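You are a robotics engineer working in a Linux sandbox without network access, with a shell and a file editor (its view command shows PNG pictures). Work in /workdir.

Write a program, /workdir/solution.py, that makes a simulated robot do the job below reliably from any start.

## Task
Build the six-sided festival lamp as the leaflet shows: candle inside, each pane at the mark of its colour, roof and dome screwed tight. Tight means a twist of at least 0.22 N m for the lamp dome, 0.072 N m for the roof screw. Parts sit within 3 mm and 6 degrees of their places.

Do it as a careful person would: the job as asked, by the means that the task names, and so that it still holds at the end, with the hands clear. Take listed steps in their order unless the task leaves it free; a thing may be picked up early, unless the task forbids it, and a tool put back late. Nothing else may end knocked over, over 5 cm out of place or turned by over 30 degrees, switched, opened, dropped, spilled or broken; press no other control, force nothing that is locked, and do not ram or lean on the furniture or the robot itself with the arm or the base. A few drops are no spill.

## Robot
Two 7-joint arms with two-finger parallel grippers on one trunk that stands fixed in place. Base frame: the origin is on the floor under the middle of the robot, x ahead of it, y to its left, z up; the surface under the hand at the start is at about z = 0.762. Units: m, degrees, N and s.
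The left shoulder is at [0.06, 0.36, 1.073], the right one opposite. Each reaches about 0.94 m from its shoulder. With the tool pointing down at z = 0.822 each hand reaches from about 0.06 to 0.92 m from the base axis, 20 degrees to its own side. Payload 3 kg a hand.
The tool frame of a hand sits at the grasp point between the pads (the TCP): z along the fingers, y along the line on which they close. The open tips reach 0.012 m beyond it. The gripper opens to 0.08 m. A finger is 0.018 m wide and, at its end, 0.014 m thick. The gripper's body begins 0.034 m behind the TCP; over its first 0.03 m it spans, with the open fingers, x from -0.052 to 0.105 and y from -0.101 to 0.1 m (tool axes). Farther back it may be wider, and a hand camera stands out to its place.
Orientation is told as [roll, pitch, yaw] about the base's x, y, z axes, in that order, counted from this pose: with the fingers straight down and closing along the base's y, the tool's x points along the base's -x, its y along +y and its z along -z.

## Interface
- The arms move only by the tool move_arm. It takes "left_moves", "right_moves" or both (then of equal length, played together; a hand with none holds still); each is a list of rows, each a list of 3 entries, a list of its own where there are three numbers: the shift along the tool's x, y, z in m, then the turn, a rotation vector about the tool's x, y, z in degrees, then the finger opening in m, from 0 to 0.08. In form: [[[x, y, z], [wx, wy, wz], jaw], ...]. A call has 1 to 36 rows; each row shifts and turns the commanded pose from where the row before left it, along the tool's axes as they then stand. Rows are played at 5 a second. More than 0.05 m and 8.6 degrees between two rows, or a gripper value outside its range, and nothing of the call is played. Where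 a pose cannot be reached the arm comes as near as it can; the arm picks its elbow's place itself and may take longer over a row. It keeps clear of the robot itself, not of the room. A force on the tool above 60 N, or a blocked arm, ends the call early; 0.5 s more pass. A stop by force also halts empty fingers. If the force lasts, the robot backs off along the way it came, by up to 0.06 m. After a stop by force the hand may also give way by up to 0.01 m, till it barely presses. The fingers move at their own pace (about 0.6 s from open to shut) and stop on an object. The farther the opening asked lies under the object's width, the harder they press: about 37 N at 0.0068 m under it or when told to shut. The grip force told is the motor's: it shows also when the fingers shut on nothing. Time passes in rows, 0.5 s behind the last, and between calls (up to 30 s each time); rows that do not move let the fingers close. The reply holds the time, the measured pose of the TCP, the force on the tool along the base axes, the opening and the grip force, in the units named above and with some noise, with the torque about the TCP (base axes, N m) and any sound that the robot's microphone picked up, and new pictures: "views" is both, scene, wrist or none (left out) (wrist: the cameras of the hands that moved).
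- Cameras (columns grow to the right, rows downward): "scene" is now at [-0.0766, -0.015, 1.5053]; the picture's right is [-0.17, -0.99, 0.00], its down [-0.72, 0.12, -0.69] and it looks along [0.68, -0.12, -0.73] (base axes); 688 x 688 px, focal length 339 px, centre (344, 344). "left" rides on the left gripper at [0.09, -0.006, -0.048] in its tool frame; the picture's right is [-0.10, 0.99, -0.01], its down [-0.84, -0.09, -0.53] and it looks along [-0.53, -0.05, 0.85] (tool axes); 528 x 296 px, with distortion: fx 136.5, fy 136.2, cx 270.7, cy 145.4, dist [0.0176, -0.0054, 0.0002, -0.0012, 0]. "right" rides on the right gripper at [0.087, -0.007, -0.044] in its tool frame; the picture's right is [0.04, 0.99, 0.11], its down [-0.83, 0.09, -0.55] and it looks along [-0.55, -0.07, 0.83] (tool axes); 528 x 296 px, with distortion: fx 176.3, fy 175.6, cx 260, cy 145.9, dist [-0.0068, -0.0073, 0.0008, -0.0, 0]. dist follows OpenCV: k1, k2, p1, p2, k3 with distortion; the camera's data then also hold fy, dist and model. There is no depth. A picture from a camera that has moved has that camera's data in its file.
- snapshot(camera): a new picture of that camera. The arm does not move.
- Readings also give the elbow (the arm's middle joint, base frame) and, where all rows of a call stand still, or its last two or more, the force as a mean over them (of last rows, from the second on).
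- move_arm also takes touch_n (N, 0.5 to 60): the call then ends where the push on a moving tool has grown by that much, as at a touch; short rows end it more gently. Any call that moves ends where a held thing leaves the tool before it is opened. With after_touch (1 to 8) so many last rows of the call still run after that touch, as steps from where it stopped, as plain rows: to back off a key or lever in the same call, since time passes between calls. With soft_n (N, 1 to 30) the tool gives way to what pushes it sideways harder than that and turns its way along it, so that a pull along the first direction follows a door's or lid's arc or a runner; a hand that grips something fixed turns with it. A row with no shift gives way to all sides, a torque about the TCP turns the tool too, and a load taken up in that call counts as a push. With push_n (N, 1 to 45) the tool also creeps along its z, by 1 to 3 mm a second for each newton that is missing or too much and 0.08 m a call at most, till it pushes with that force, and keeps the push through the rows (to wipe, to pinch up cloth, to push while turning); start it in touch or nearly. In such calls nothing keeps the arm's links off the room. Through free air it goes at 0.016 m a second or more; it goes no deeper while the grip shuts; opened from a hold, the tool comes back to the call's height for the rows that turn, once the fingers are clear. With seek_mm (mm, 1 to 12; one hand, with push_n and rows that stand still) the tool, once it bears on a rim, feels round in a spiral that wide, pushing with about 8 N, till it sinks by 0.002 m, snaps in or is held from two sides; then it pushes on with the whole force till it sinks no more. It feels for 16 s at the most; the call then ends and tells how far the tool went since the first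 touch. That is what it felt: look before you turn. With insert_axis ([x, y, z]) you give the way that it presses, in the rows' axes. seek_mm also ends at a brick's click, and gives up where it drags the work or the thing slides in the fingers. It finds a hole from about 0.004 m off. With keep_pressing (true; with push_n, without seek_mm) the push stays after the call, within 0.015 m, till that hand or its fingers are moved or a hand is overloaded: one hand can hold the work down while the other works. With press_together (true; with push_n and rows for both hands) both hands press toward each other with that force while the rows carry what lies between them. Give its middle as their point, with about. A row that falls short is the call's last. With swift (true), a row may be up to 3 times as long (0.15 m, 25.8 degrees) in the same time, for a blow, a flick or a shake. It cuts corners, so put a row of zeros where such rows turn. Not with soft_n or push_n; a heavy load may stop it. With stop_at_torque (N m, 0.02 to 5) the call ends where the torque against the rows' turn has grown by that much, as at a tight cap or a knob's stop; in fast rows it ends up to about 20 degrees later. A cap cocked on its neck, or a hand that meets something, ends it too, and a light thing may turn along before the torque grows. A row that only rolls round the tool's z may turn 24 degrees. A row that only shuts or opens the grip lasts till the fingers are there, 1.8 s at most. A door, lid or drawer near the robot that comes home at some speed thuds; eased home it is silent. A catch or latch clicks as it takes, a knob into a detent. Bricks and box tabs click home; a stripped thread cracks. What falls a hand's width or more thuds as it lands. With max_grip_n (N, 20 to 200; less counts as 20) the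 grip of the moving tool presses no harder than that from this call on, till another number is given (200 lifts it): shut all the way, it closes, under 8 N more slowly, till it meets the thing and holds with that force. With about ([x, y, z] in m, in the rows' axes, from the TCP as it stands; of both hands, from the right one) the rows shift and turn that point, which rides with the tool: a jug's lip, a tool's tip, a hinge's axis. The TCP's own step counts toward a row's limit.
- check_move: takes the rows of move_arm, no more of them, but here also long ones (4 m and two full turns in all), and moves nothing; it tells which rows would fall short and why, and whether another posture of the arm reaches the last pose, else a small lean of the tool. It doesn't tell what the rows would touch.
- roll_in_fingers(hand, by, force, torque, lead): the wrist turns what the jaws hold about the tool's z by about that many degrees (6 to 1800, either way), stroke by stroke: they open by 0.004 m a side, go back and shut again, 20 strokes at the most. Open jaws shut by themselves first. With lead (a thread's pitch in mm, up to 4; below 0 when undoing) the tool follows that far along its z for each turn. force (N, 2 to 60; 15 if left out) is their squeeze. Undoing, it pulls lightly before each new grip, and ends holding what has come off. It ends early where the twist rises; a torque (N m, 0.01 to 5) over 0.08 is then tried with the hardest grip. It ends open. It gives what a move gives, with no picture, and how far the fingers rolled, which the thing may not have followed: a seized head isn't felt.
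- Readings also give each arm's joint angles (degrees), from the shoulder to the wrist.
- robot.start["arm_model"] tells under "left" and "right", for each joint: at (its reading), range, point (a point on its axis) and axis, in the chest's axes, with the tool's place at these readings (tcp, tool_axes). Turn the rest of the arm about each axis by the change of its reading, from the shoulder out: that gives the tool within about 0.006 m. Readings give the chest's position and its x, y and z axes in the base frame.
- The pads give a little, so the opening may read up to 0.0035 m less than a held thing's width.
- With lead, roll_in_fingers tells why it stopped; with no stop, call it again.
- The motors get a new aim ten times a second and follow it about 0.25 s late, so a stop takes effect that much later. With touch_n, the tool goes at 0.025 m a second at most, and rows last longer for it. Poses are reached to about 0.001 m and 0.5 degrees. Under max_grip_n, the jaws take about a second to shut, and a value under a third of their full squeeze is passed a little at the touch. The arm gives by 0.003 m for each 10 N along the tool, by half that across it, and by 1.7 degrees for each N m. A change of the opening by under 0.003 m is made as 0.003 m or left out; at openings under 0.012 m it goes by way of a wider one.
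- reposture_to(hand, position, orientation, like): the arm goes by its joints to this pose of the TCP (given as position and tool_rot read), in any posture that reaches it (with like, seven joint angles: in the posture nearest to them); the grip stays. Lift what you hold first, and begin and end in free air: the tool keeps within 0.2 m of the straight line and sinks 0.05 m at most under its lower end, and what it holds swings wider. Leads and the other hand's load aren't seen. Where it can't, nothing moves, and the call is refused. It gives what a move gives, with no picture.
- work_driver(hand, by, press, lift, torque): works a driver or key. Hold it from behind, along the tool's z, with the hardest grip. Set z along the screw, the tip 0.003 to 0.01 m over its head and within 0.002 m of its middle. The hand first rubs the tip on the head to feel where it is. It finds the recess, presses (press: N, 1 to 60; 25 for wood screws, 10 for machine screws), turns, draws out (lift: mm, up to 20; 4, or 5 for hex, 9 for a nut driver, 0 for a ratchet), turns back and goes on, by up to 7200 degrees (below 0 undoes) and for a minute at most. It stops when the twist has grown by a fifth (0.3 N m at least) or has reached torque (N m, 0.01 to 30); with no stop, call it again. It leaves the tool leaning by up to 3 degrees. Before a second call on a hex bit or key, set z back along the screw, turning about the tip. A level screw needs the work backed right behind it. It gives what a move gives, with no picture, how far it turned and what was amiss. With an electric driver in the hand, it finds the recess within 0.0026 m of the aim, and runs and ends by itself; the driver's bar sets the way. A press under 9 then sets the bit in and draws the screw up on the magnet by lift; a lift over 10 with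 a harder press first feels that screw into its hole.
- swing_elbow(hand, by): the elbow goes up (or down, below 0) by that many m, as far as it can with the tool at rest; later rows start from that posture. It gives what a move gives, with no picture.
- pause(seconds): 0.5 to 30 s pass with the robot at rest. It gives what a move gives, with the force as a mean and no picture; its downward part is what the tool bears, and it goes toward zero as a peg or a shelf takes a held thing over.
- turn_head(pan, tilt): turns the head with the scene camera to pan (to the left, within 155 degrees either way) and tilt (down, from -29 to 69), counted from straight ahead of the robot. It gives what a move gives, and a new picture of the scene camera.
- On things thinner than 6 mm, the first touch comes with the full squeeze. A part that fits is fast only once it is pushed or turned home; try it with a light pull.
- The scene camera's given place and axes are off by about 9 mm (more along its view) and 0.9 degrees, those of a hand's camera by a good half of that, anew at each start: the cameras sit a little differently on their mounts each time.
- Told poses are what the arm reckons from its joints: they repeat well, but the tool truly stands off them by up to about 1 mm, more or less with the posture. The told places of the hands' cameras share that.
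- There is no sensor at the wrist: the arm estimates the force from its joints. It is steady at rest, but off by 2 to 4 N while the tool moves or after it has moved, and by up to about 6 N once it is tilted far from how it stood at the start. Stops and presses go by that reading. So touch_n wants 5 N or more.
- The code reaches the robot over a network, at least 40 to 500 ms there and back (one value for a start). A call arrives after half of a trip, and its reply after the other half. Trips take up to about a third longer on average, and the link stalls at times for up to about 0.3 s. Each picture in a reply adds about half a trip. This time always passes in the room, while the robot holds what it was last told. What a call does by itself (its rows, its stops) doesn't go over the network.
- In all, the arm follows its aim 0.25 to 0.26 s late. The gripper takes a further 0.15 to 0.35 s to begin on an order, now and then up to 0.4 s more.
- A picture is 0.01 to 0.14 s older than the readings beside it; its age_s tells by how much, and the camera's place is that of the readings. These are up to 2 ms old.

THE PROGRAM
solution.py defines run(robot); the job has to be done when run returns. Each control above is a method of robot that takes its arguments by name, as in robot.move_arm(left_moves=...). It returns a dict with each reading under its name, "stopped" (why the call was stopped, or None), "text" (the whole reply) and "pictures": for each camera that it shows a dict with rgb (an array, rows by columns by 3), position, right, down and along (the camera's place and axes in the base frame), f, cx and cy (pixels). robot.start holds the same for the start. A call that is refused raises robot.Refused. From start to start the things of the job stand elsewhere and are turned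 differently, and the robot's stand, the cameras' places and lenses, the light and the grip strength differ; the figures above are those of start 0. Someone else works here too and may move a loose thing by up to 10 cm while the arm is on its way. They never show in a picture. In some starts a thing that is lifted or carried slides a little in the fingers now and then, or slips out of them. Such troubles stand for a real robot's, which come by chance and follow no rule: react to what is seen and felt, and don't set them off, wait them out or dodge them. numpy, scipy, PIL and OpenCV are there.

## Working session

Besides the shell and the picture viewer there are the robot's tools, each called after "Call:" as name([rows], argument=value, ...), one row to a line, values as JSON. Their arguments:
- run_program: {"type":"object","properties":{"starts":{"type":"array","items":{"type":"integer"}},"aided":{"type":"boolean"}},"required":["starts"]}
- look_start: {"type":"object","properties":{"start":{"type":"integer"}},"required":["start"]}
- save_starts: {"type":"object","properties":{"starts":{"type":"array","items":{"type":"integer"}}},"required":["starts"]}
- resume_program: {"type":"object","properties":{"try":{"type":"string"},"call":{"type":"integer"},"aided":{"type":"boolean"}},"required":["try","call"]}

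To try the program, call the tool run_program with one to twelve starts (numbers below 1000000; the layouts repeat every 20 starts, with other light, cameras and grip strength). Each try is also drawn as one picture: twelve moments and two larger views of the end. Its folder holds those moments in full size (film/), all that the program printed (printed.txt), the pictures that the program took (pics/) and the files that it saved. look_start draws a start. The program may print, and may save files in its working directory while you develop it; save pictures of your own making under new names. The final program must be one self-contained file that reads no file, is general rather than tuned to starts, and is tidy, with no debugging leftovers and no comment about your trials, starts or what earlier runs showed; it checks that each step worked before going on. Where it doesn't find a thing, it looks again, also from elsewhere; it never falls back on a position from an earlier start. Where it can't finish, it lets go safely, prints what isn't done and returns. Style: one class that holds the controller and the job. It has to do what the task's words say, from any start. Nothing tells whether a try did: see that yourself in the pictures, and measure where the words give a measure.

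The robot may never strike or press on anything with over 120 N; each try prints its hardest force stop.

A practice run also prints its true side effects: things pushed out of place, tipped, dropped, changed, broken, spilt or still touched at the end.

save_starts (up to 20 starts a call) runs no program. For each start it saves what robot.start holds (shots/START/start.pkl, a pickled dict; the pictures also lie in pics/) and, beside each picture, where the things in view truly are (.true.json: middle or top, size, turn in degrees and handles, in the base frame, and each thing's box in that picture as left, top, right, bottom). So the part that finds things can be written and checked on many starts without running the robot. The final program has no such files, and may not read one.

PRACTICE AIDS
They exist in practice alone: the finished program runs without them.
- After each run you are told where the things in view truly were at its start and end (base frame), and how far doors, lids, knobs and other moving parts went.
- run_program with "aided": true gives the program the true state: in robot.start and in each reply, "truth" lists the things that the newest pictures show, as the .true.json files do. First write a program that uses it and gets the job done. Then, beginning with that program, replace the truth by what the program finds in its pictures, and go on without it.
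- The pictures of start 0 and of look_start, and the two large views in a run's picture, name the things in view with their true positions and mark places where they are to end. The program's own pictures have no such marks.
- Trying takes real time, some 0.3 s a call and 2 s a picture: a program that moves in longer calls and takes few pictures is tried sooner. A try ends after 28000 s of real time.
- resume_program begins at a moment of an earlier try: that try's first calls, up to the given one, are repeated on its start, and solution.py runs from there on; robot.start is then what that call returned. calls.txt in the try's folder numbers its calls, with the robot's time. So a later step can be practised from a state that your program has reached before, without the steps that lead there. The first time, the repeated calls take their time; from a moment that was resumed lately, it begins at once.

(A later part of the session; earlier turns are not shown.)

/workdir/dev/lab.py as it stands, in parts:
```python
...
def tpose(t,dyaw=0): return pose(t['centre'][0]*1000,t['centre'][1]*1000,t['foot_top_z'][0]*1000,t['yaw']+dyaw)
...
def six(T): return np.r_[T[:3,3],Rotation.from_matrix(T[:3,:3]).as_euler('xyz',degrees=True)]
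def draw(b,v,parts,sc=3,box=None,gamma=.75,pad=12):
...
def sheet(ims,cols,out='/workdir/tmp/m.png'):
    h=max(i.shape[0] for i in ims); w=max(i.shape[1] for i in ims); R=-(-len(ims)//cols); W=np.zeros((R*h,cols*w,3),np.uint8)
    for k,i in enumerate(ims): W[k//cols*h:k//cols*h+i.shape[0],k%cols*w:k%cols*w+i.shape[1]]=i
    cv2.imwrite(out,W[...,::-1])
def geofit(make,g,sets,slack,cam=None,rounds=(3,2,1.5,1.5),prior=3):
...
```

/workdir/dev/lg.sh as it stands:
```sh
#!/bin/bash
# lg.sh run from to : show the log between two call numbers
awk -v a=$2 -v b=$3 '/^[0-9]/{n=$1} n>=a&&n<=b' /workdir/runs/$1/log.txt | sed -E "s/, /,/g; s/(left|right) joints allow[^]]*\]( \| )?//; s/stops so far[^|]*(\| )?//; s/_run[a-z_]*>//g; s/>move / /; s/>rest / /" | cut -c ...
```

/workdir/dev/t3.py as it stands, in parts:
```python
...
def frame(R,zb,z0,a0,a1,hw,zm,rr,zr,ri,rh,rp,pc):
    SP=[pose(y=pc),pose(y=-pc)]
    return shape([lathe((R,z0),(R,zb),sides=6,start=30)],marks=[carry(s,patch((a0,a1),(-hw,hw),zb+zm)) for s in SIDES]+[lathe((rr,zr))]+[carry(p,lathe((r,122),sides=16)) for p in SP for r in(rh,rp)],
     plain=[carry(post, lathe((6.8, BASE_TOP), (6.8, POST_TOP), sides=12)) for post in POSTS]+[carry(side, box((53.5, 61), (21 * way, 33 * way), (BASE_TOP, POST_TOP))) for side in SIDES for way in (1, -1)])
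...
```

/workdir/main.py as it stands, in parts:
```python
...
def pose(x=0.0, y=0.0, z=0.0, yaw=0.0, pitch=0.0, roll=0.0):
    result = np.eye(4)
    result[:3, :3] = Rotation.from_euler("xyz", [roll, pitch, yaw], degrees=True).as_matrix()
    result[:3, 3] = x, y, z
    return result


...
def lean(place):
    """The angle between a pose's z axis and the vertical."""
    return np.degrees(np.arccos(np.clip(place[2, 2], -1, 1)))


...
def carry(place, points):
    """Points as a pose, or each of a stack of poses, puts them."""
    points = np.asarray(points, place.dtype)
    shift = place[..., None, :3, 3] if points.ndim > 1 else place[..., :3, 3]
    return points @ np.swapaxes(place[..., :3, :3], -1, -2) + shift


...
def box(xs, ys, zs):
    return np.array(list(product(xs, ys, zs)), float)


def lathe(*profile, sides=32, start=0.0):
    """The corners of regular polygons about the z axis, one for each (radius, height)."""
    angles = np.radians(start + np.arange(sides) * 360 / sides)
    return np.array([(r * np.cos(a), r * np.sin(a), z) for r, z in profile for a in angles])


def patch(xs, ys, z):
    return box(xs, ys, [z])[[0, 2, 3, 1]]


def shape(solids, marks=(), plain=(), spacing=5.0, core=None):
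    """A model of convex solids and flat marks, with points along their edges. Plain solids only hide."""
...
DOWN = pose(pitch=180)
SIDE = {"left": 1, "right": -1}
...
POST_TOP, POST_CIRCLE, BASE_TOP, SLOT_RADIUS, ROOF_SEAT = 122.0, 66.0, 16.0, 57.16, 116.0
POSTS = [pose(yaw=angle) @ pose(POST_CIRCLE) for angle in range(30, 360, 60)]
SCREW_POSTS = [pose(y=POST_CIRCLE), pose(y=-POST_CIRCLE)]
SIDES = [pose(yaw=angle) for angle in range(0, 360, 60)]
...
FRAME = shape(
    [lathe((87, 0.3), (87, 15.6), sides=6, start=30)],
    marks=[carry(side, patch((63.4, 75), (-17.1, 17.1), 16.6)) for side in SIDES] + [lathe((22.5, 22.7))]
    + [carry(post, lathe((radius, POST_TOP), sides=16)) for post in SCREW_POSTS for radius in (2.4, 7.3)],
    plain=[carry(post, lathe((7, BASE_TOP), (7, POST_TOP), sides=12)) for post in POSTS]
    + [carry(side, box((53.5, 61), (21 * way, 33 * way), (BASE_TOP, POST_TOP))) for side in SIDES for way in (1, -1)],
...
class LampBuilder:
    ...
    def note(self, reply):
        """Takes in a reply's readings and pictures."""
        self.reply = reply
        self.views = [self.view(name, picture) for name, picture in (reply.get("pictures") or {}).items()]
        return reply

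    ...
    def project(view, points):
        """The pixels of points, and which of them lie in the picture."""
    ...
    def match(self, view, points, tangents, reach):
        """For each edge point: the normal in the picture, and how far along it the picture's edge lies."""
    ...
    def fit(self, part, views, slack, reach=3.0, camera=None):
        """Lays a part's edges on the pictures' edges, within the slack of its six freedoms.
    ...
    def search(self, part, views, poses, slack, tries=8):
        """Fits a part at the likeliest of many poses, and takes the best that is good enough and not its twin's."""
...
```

```bash
cd /workdir && cat >> dev/lab.py <<'EOF'
def load(run,k):
    "builder with the state before step k; b.at(n) gives the view of call n (and takes its readings)"
    d=f'/workdir/runs/{run}/'; R=pickle.load(open(d+'rec.pkl','rb')); S=pickle.load(open(d+f'state{k}.pkl','rb'))
    files={c:iter(sorted(glob.glob(d+f'pics/*_{c}.png'))) for c in('left','right','scene')}
    for _,_,r in R:
        for c,p in (r['pictures'].items() if r else ()): p['file']=next(files[c],None)
    def full(r): return {**r,'pictures':{c:{**p,'rgb':cv2.imread(p['file'])[...,::-1]} for c,p in r['pictures'].items()}}
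    b=LampBuilder(NS(start=full(R[0][2])))
    for p,q in zip(b.parts,S.pop('_parts')): p.__dict__.update(q)
    b.__dict__.update(S); b.R=R
    def at(n):
        r=full(R[n][2]); b.note(r)
        for v in b.views: v.rgb=r['pictures'][v.name]['rgb']; v.truth=r.get('truth')
        return b.views[0]
    b.at=at; return b
def calls(run,pat):
    import re
    return [int(l.split()[0]) for l in open(f'/workdir/runs/{run}/log.txt') if l[0].isdigit() and re.search(pat,l)]
def steps(run):
    import re
    return {int(m[1]):int(m[2]) for l in open(f'/workdir/runs/{run}/log.txt') if (m:=re.match(r'=== (\d+) .*call (\d+)',l))}
EOF
cd dev; cat > t17.py <<'EOF'
from lab import *
ims=[]
for run,ks in (('027_start1',(6,7)),('026_start14',(2,5)),('027_start6',(2,)),('027_start9',(3,)),('027_start17',(2,5))):
    st=steps(run)
    for k in ks:
        b=load(run,k); n=[c for c in calls(run,'aim.*PIC') if c>st[k]][1]; v=b.at(n); p=b.panes[0]; p.hand='left'; p.pose=inv(pose(z=94)@DOWN)
        cx=int(b.project(v,carry(v.tool,np.array([[0.,0,40]])))[0][0,0]); ims.append(draw(b,v,[p],3,np.array([cx-32,90,cx+32,296])))
sheet(ims,8)
EOF
python t17.py
```

```text
Traceback (most recent call last):
  File "/workdir/dev/t17.py", line 6, in <module>
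    b=load(run,k); n=[c for c in calls(run,'aim.*PIC') if c>st[k]][1]; v=b.at(n); p=b.panes[0]; p.hand='left'; p.pose=inv(pose(z=94)@DOWN)
                     ~~~~~~~~~~~~~~~~~~~~~~~~~~~~~~~~~~~~~~~~~~~~~^^^
IndexError: list index out of range
```

View /workdir/tmp/m.png

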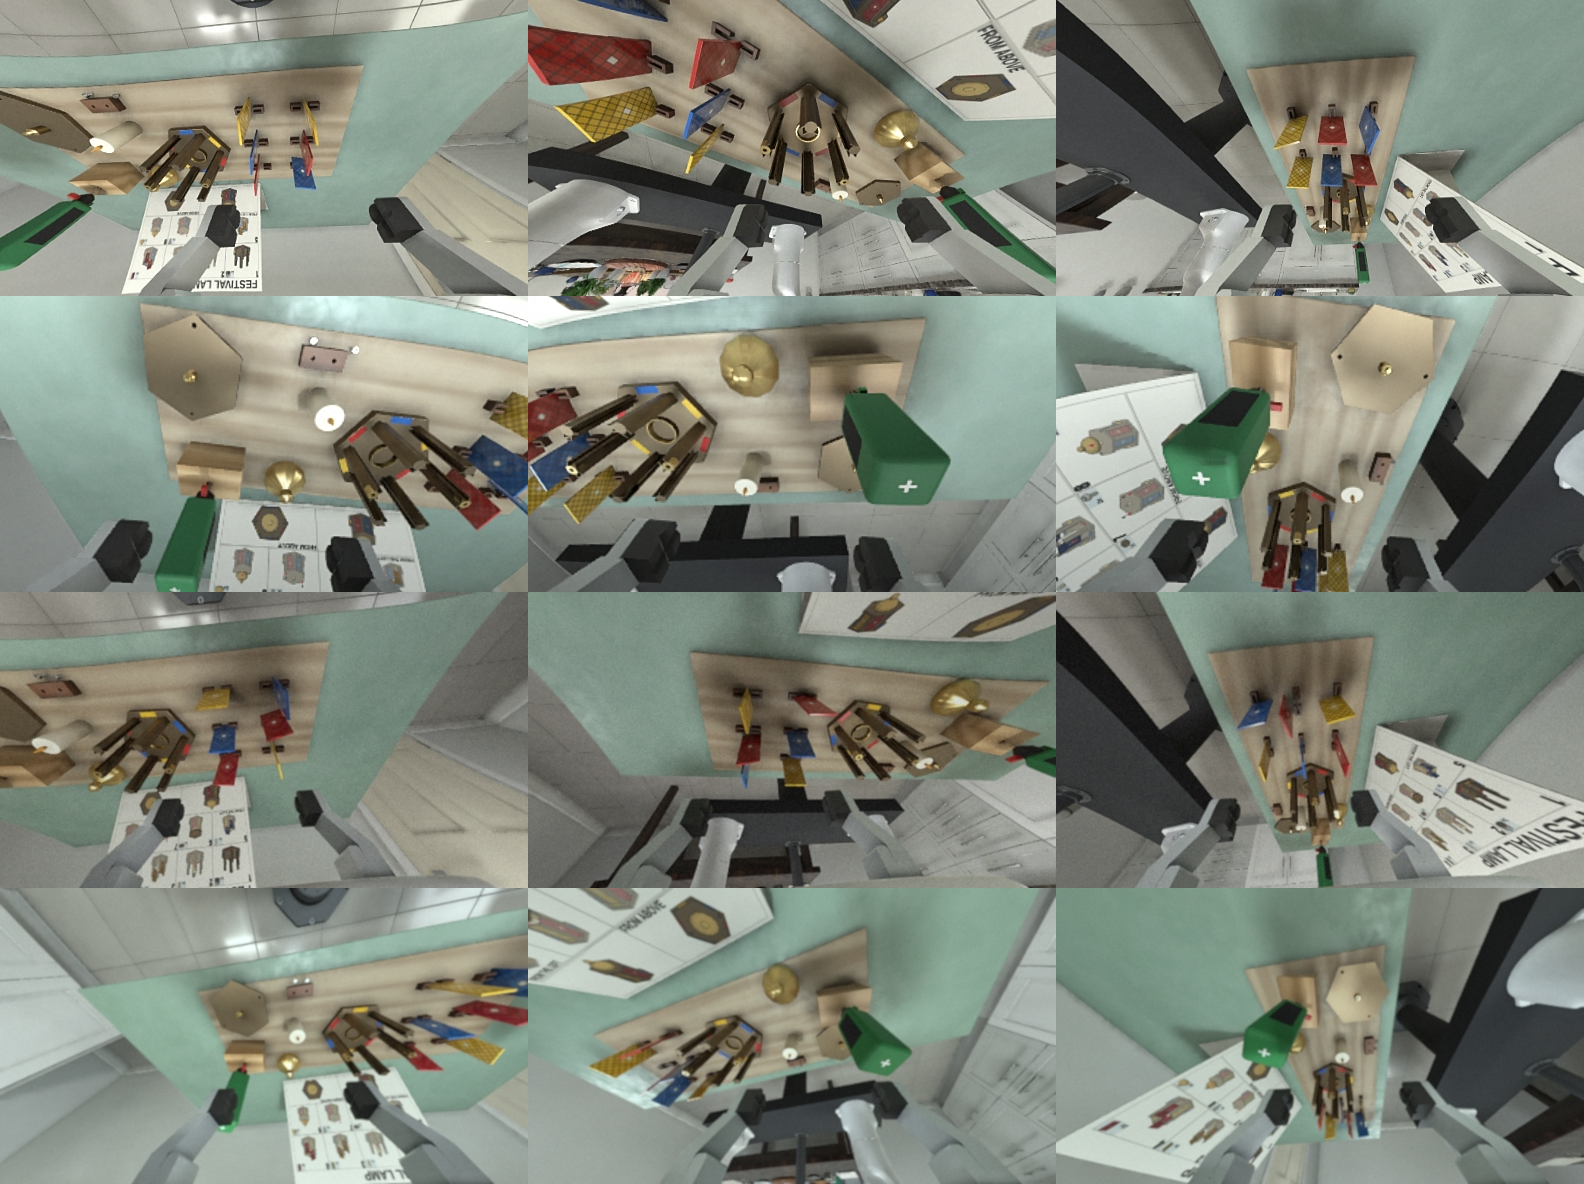

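```bash
cd /workdir/dev && sed -i "s/('026_start14',(2,5)),//; s/('027_start9',(3,))/('027_start9',(3,4,6))/" t17.py && python t17.py && echo ok
```

```text
ok
```

View /workdir/tmp/m.png

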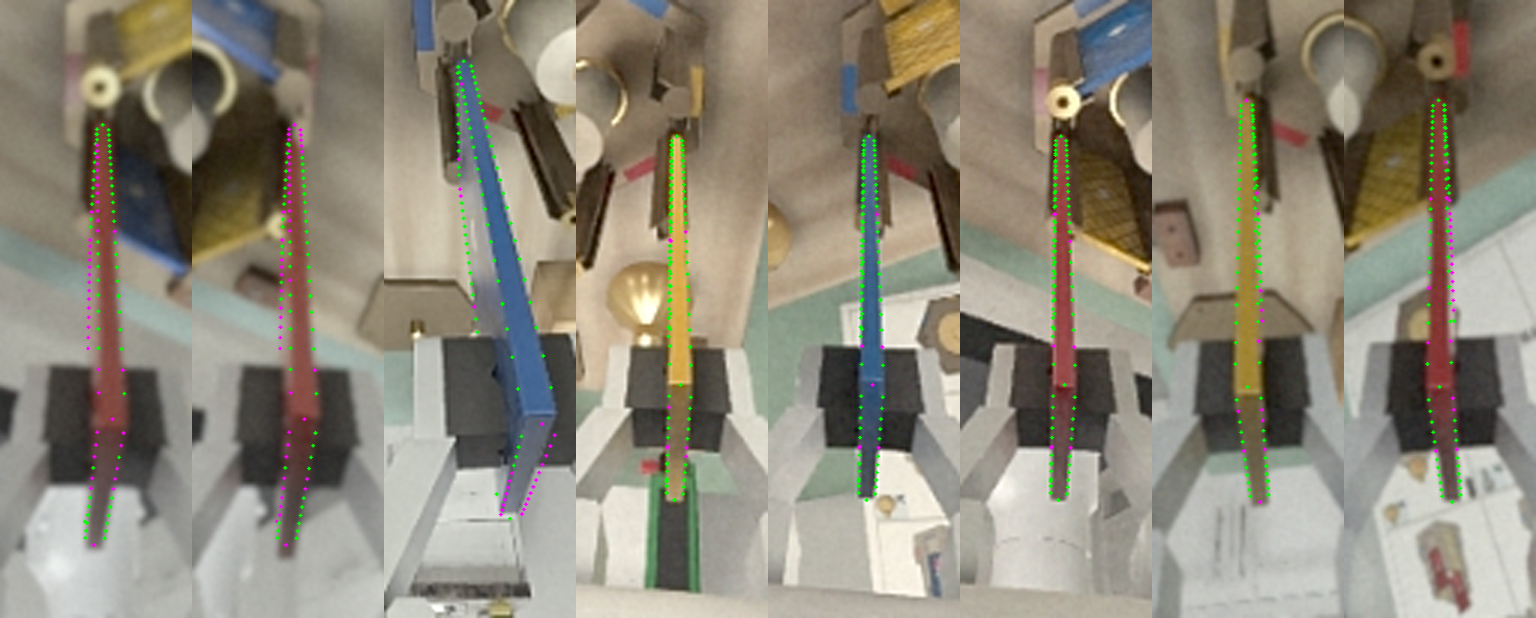

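```bash
cd /workdir/dev && cat > t18.py <<'EOF'
from lab import *
# slides of held things, and jumps of loose things, from logged truth
def tool(r,h): ro,p,y=r[h+'_tool_rot']; return pose(*np.multiply(r[h+'_position'],1000),y,p,ro)@DOWN
for run in sorted(sum([glob.glob(f'/workdir/runs/{a}*') for a in sys.argv[1:]],[])):
    R=pickle.load(open(run+'/rec.pkl','rb')); last={}; L={int(l.split()[0]):l.split()[3] for l in open(run+'/log.txt') if l[0].isdigit()}
    for n,(a,k,r) in enumerate(R):
        if not r or 'left_position' not in r: continue
        for h in SIDE:
            T=[t for t in r.get('truth',[]) if 'tilt' in t]
            if r[h+'_finger_force']<8 or r[h+'_grip_width']<.002 or not T: last.pop(h,None); continue
            P=[carry(inv(tool(r,h)),np.array(t['centre'])*1000) for t in T]; i=int(np.argmin([norm(p*[1,1,.3]) for p in P])); cur=(T[i]['name'],P[i],T[i]['tilt'],lean(tool(r,h)@DOWN))
            if h in last and last[h][0]==cur[0] and norm(cur[1]-last[h][1])>1.9: print(run[14:],n,L[n][-28:],cur[0],last[h][1].round(1),'->',cur[1].round(1),'tilt',last[h][2],cur[2],f'tool {cur[3]:.0f}')
            last[h]=cur
EOF
python t18.py 026 027
```

```text
(no output)
```

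```bash
cd /workdir/dev && python - <<'EOF'
from lab import *
def tool(r,h): ro,p,y=r[h+'_tool_rot']; return pose(*np.multiply(r[h+'_position'],1000),y,p,ro)@DOWN
R=pickle.load(open('/workdir/runs/027_start1/rec.pkl','rb'))
for n in range(203,216):
    r=R[n][2]
    if 'left_position' not in r: continue
    T=[t for t in r['truth'] if t['name'].startswith('red')]; P=[carry(inv(tool(r,'left')),np.array(t['centre'])*1000) for t in T]; i=int(np.argmin(norm(P,axis=1)))
    print(n,r['left_position'],r['left_finger_force'],P[i].round(1),T[i]['tilt'],T[i]['centre'],r['stopped'])
R=pickle.load(open('/workdir/runs/026_start14/rec.pkl','rb'))
print([(n,R[n][2].get('right_position',[0])[-1],[t['centre'][1] for t in R[n][2]['truth'] if 'dome' in t['name']]) for n in range(420,429)])
EOF
./lg.sh 027_start1 203 205 | grep search
```

```text
203 [0.6382, 0.2386, 0.8747] 0.1 [-2.1 -4.7 76.5] 0 [0.637, 0.238, 0.798] None
204 [0.6383, 0.2385, 0.8747] 0.1 [-2.  -4.6 76.5] 0 [0.637, 0.238, 0.798] None
205 [0.6376, 0.2381, 0.8675] 0.0 [-4.8 -4.5 69.2] 0 [0.637, 0.238, 0.798] None
206 [0.6364, 0.2375, 0.8674] 0.1 [-4.2 -3.3 69.2] 0 [0.637, 0.238, 0.798] None
207 [0.6373, 0.2375, 0.867] 0.0 [-4.2 -4.  68.8] 0 [0.637, 0.238, 0.798] None
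208 [0.6382, 0.2395, 0.8402] 0.1 [-4.  -3.4 41.9] 0 [0.637, 0.238, 0.798] None
209 [0.6369, 0.2392, 0.8404] 34.3 [-2.7 -1.7 42.3] 1 [0.637, 0.239, 0.798] None
210 [0.6382, 0.2384, 0.9156] 34.5 [-2.9 -1.4 42.5] 3 [0.639, 0.238, 0.873] None
212 [0.6969, -0.116, 0.992] 34.4 [-1.6 -0.8 43. ] 4 [0.695, -0.116, 0.949] None
213 [0.6969, -0.1159, 0.9924] 33.7 [-1.7 -0.7 42.4] 4 [0.695, -0.116, 0.95] None
214 [0.683, -0.1024, 0.9789] 33.9 [-3.1 -1.2 42.9] 3 [0.68, -0.103, 0.936] None
215 [0.6829, -0.1025, 0.9789] 34.1 [-2.9 -1.2 42.9] 3 [0.68, -0.103, 0.936] None
[(420, 1.0139, [-0.291]), (421, 1.0139, [-0.291]), (422, 0.8788, [-0.234]), (423, 0.8787, [-0.234]), (424, 0.8786, [-0.234]), (425, 0.8797, [-0.234]), (426, 0.8785, [-0.234]), (427, 0.8453, [-0.234]), (428, 0.8453, [-0.234])]
    search red pane  True [0.46] [643.2,245.4,746.1,-2.9,-3.7,89.2] err [3.5,4.1,-0.2] yaw -0.0 lean 4.7/0 0.1s
```

```bash
cd /workdir; cat > tmp/mc.py <<'EOF'
import numpy as np, itertools
rng=np.random.default_rng(0)
def st(s,x,y,z): return np.hypot(np.hypot(x-60,y-360*s)-88,z+207-1073)
W=[]
for _ in range(4000):
    x,y,z=rng.uniform(470,660),rng.uniform(-200,35),rng.uniform(720,820)
    P=[(x+a+rng.normal(0,12),y+b+rng.normal(0,8)) for a in(-110,-20,70) for b in(170,290)]; rng.shuffle(P); w=0
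    for c in range(3):
        S=[(x+57*np.cos(a),y+57*np.sin(a)) for a in np.radians([60*c,60*c+180])]
        f=lambda p,s:min(max(st(h,*p,z+130),st(h,*s,z+232)) for h in(1,-1))
        w=max(w,min(max(f(p,S[0]),f(q,S[1])) for p,q in itertools.permutations(P[2*c:2*c+2])))
    W.append(w)
for t in(670,690,700,705,710,715,720,730): print(t,(np.array(W)>t).mean().round(3),end=' | ')
EOF
python tmp/mc.py; dev/lg.sh 027_start9 101 111 150| grep -v picture;  dev/lg.sh 027_start9 216 222 150| grep -v picture
```

```text
670 0.124 | 690 0.044 | 700 0.018 | 705 0.011 | 710 0.006 | 715 0.003 | 720 0.002 | 730 0.0 |     search yellow pane HELD True [0.93] [-0.0,-0.0,93.6,-180.0,-0.3,-0.2] err [-0.4,-0.2,0.1] yaw -0.3 lean 0.3/0 0.1s
    search frame  True [0.79] [547.3,-200.6,753.6,-0.0,-0.2,-4.5] err [-0.9,-1.6,-0.4] yaw 0.5 lean 0.2/0 0.1s
103 t182 l fit_pane>thread>settle [604.4,-196.3,976.7] [0.3,-6.7,-94.6] F [0.1,0.0,0.0] Mz 0.0 w4.1  
104 t184 l fit_pane>thread [604.4,-196.3,968.8] [0.3,-6.6,-94.6] F [0.6,0.4,0.1] Mz 0.14 w4.1  
105 t185 l fit_pane>thread [603.5,-192.6,968.4] [0.3,-7.0,-95.1] F [-0.4,-1.0,-0.5] Mz 0.04 w4.1  
106 t187 l fit_pane>thread>lift [605.0,-192.9,963.8] [0.3,-7.1,-95.1] F [1.3,0.2,1.4] Mz 0.15 w4.1  
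107 t188 l fit_pane>thread [603.0,-204.0,960.2] [0.2,0.4,-94.5] F [1.2,0.4,0.3] Mz -0.08 w4.1  
108 t190 l fit_pane>thread [603.5,-204.6,950.3] [0.2,0.5,-94.5] F [0.6,2.3,-0.2] Mz 0.14 w4.1  
109 t194 l fit_pane>thread [603.9,-204.5,871.8] [0.1,0.0,-95.0] F [0.1,0.7,0.3] Mz 0.15 w4.1  
110 t196 l fit_pane>thread [603.9,-204.8,863.6] [0.1,0.4,-94.5] F [0.4,-0.2,0.7] Mz -0.04 w4.1  stopped in row 7 (left hand): TOUCH
111 t198 l fit_pane>let_go>grip [603.9,-204.8,863.5] [0.1,0.4,-94.5] F [0.4,0.0,0.4] Mz -0.03 w21.9  
    search red pane HELD True [0.85] [0.7,0.0,94.4,180.0,-0.3,-0.2] err [-0.7,-0.1,-0.2] yaw 0.5 lean 0.3/0 0.1s
    search frame  True [0.7] [545.8,-199.8,752.7,-0.1,-0.2,-5.1] err [-2.4,-0.7,-1.3] yaw -0.1 lean 0.2/0 0.1s
218 t353 l fit_pane>thread>settle [571.4,-248.9,981.1] [0.2,-3.1,-155.8] F [2.2,2.2,-2.1] Mz 0.0 w4.1  left hand out of reach,approached as far as the
219 t354 l fit_pane>thread>settle [571.8,-249.9,977.0] [0.2,-3.1,-155.8] F [0.7,1.4,-0.4] Mz 0.03 w4.1  
220 t355 l fit_pane>thread>settle [570.9,-249.8,975.9] [0.1,-3.1,-155.8] F [-0.7,1.8,0.6] Mz 0.03 w4.1  
221 t356 l fit_pane>thread [573.6,-246.2,969.9] [0.3,-5.8,-155.4] F [0.7,2.2,-0.4] Mz -0.01 w4.1  
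222 t357 l fit_pane>lift [572.8,-245.9,975.8] [0.3,-5.8,-155.5] F [1.4,1.4,-0.9] Mz 0.11 w4.1  left hand out of reach,approached as far as the arm can
!!! Trouble with the back right pane: the red pane catches 2 mm down its grooves
```

```bash
cd /workdir/dev && cat > t19.py <<'EOF'
from lab import *
def case(run,k):
    st=steps(run); b=load(run,k); N=[c for c in calls(run,'aim.*PIC') if st[k]<c<=st.get(k+1,9999)][:2]
    if len(N)<2: return
    V=[b.at(n) for n in N]; h=V[0].name; tl=b.tool(h); T=V[1].truth
    t=min((t for t in T if 'tilt' in t),key=lambda t:norm(carry(inv(tl),np.array(t['centre'])*1000)*[1,1,.5]))
    if k==1: p=b.candle; p.pose=inv(pose(z=76)@DOWN)
    elif k==8: p=b.roof; p.pose=inv(tl)@tpose(t,90)
    else: p=[p for p in b.panes if p.seat is None and t['name'].startswith(p.tone)][0]; p.pose=inv(pose(z=94)@DOWN)
    p.hand=h; tf=tpose([t for r in b.R[N[1]::-1] for t in r[2].get('truth',[]) if t['name']=='lamp frame'][0],90)
    return b,V,tf
if __name__=='__main__':
    ims=[]
    for run,k in (('027_start9',7),('027_start17',8)):
        b,V,tf=case(run,k); s=b.fit(b.frame,V,b.frame.slack); print(s,six(b.frame.pose)-six(tf))
        ims+=[draw(b,v,[b.frame],390,pad=20) for v in V]
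    sheet(ims,4)
EOF
python t19.py
```

```text
0.712707182320442 [-2.22 -0.6  -1.02  0.01 -0.24 -0.51]
0.8503937007874016 [ 0.37 -0.34 -1.26  0.07 -0.03 -0.73]
```

View /workdir/tmp/m.png

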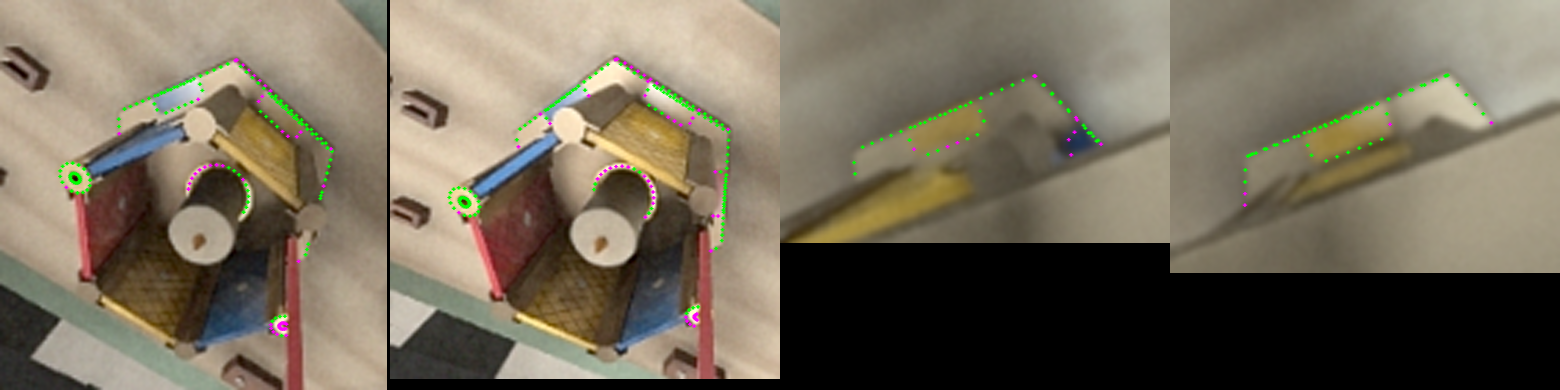

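```bash
cd /workdir/dev && cat > t20.py <<'EOF'
from t19 import *
def make(r=7.,ring=22.5,rz=22.7,top=122.,tops=True):
    return shape([lathe((87, 0.3), (87, 15.6), sides=6, start=30)],
    marks=[carry(side, patch((63.4, 75), (-17.1, 17.1), 16.6)) for side in SIDES] + [lathe((ring, rz))]
    + [carry(post, lathe((radius, POST_TOP), sides=16)) for post in SCREW_POSTS for radius in (2.4, 7.3)]
    + [carry(post, lathe((r, POST_TOP), sides=24)) for post in POSTS if abs(post[0,3])>1 and tops],
    plain=[carry(post, lathe((7, BASE_TOP), (7, POST_TOP), sides=12)) for post in POSTS]
    + [carry(side, box((53.5, 61), (21 * way, 33 * way), (BASE_TOP, POST_TOP))) for side in SIDES for way in (1, -1)],core=FRAME.core)
S=make(); E=[]; sets=[]
for run in ('027_start9','027_start17','027_start1','027_start6'):
    for k in range(1,8):
        if k not in steps(run): continue
        c=case(run,k)
        if not c: continue
        b,V,tf=c; p0=b.frame.pose; e=[]
        for s,sl in((FRAME,b.frame.slack),(S,b.frame.slack),(S,(.4,.4,.3,.02,.02,.2))):
            b.frame.shape=s; b.frame.pose=tf@pose(.5,-.5,0,.2); sc=b.fit(b.frame,V,sl); d=six(b.frame.pose@pose(z=122))-six(tf@pose(z=122)); e.append(np.r_[sc,d[[0,1,2,5]]])
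        E.append(e); sets.append((b,b.frame,V))
        if k in(2,7): print(run,k,*np.round(e,1))
E=np.array(E); print(np.sqrt((E**2).mean(0))); print(abs(E).max(0)); print(E.mean(0))
geofit(make,dict(r=7.,ring=22.5),sets,(8,8,1,.02,.02,5),rounds=(2,1.5))
EOF
python t20.py
```

```text
027_start9 2 [ 0.8 -0.8 -0.9  0.   0.3] [ 0.8 -0.9 -0.9 -0.1  0.3] [ 0.8 -0.7 -0.9 -0.1  0.3]
027_start9 7 [ 0.8 -2.3 -0.6 -0.9 -0.3] [ 0.7 -1.5 -0.9 -0.7  0.3] [ 0.8 -0.8 -1.   0.   0.3]
027_start17 2 [ 0.7 -0.3 -0.3 -0.4 -0.1] [ 0.7 -0.4 -0.3 -0.6 -0.2] [ 0.7 -0.2 -0.3 -0.4 -0. ]
027_start17 7 [ 0.7 -1.  -0.2 -0.7 -0.3] [ 0.7 -0.8 -0.3 -0.6 -0.3] [ 0.7 -0.5 -0.4 -0.2 -0.1]
027_start1 2 [ 0.7  1.2 -0.7 -0.1  0.2] [ 0.7  1.2 -0.6  0.3  0.3] [ 0.7  1.1 -0.6  0.3  0.3]
027_start1 7 [ 0.7 -0.6 -0.7  0.1  0.1] [ 0.7 -0.3 -0.7  0.2  0.1] [ 0.7 -0.2 -0.7  0.2  0.2]
027_start6 2 [ 0.8 -0.4 -0.8 -0.5 -0.4] [ 0.8 -0.5 -0.7 -0.3 -0.4] [ 0.8 -0.4 -0.7 -0.2 -0.3]
[[0.74 0.82 0.71 0.47 0.35]
 [0.73 0.71 0.72 0.49 0.32]
 [0.73 0.55 0.67 0.29 0.26]]
[[0.83 2.3  1.52 1.06 0.54]
 [0.84 1.5  1.43 1.16 0.57]
 [0.84 1.12 1.22 0.68 0.42]]
[[ 0.73 -0.2  -0.58 -0.25  0.06]
 [ 0.73 -0.24 -0.58 -0.2   0.06]
 [ 0.73 -0.11 -0.57 -0.08  0.1 ]]
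{'r': 7.04, 'ring': 22.01} score [0.8  0.8  0.78 0.75 0.74 0.78 0.73 0.72 0.74 0.72 0.67 0.72 0.73 0.76 0.75 0.7  0.64 0.61 0.66 0.71 0.68 0.77 0.83]
```

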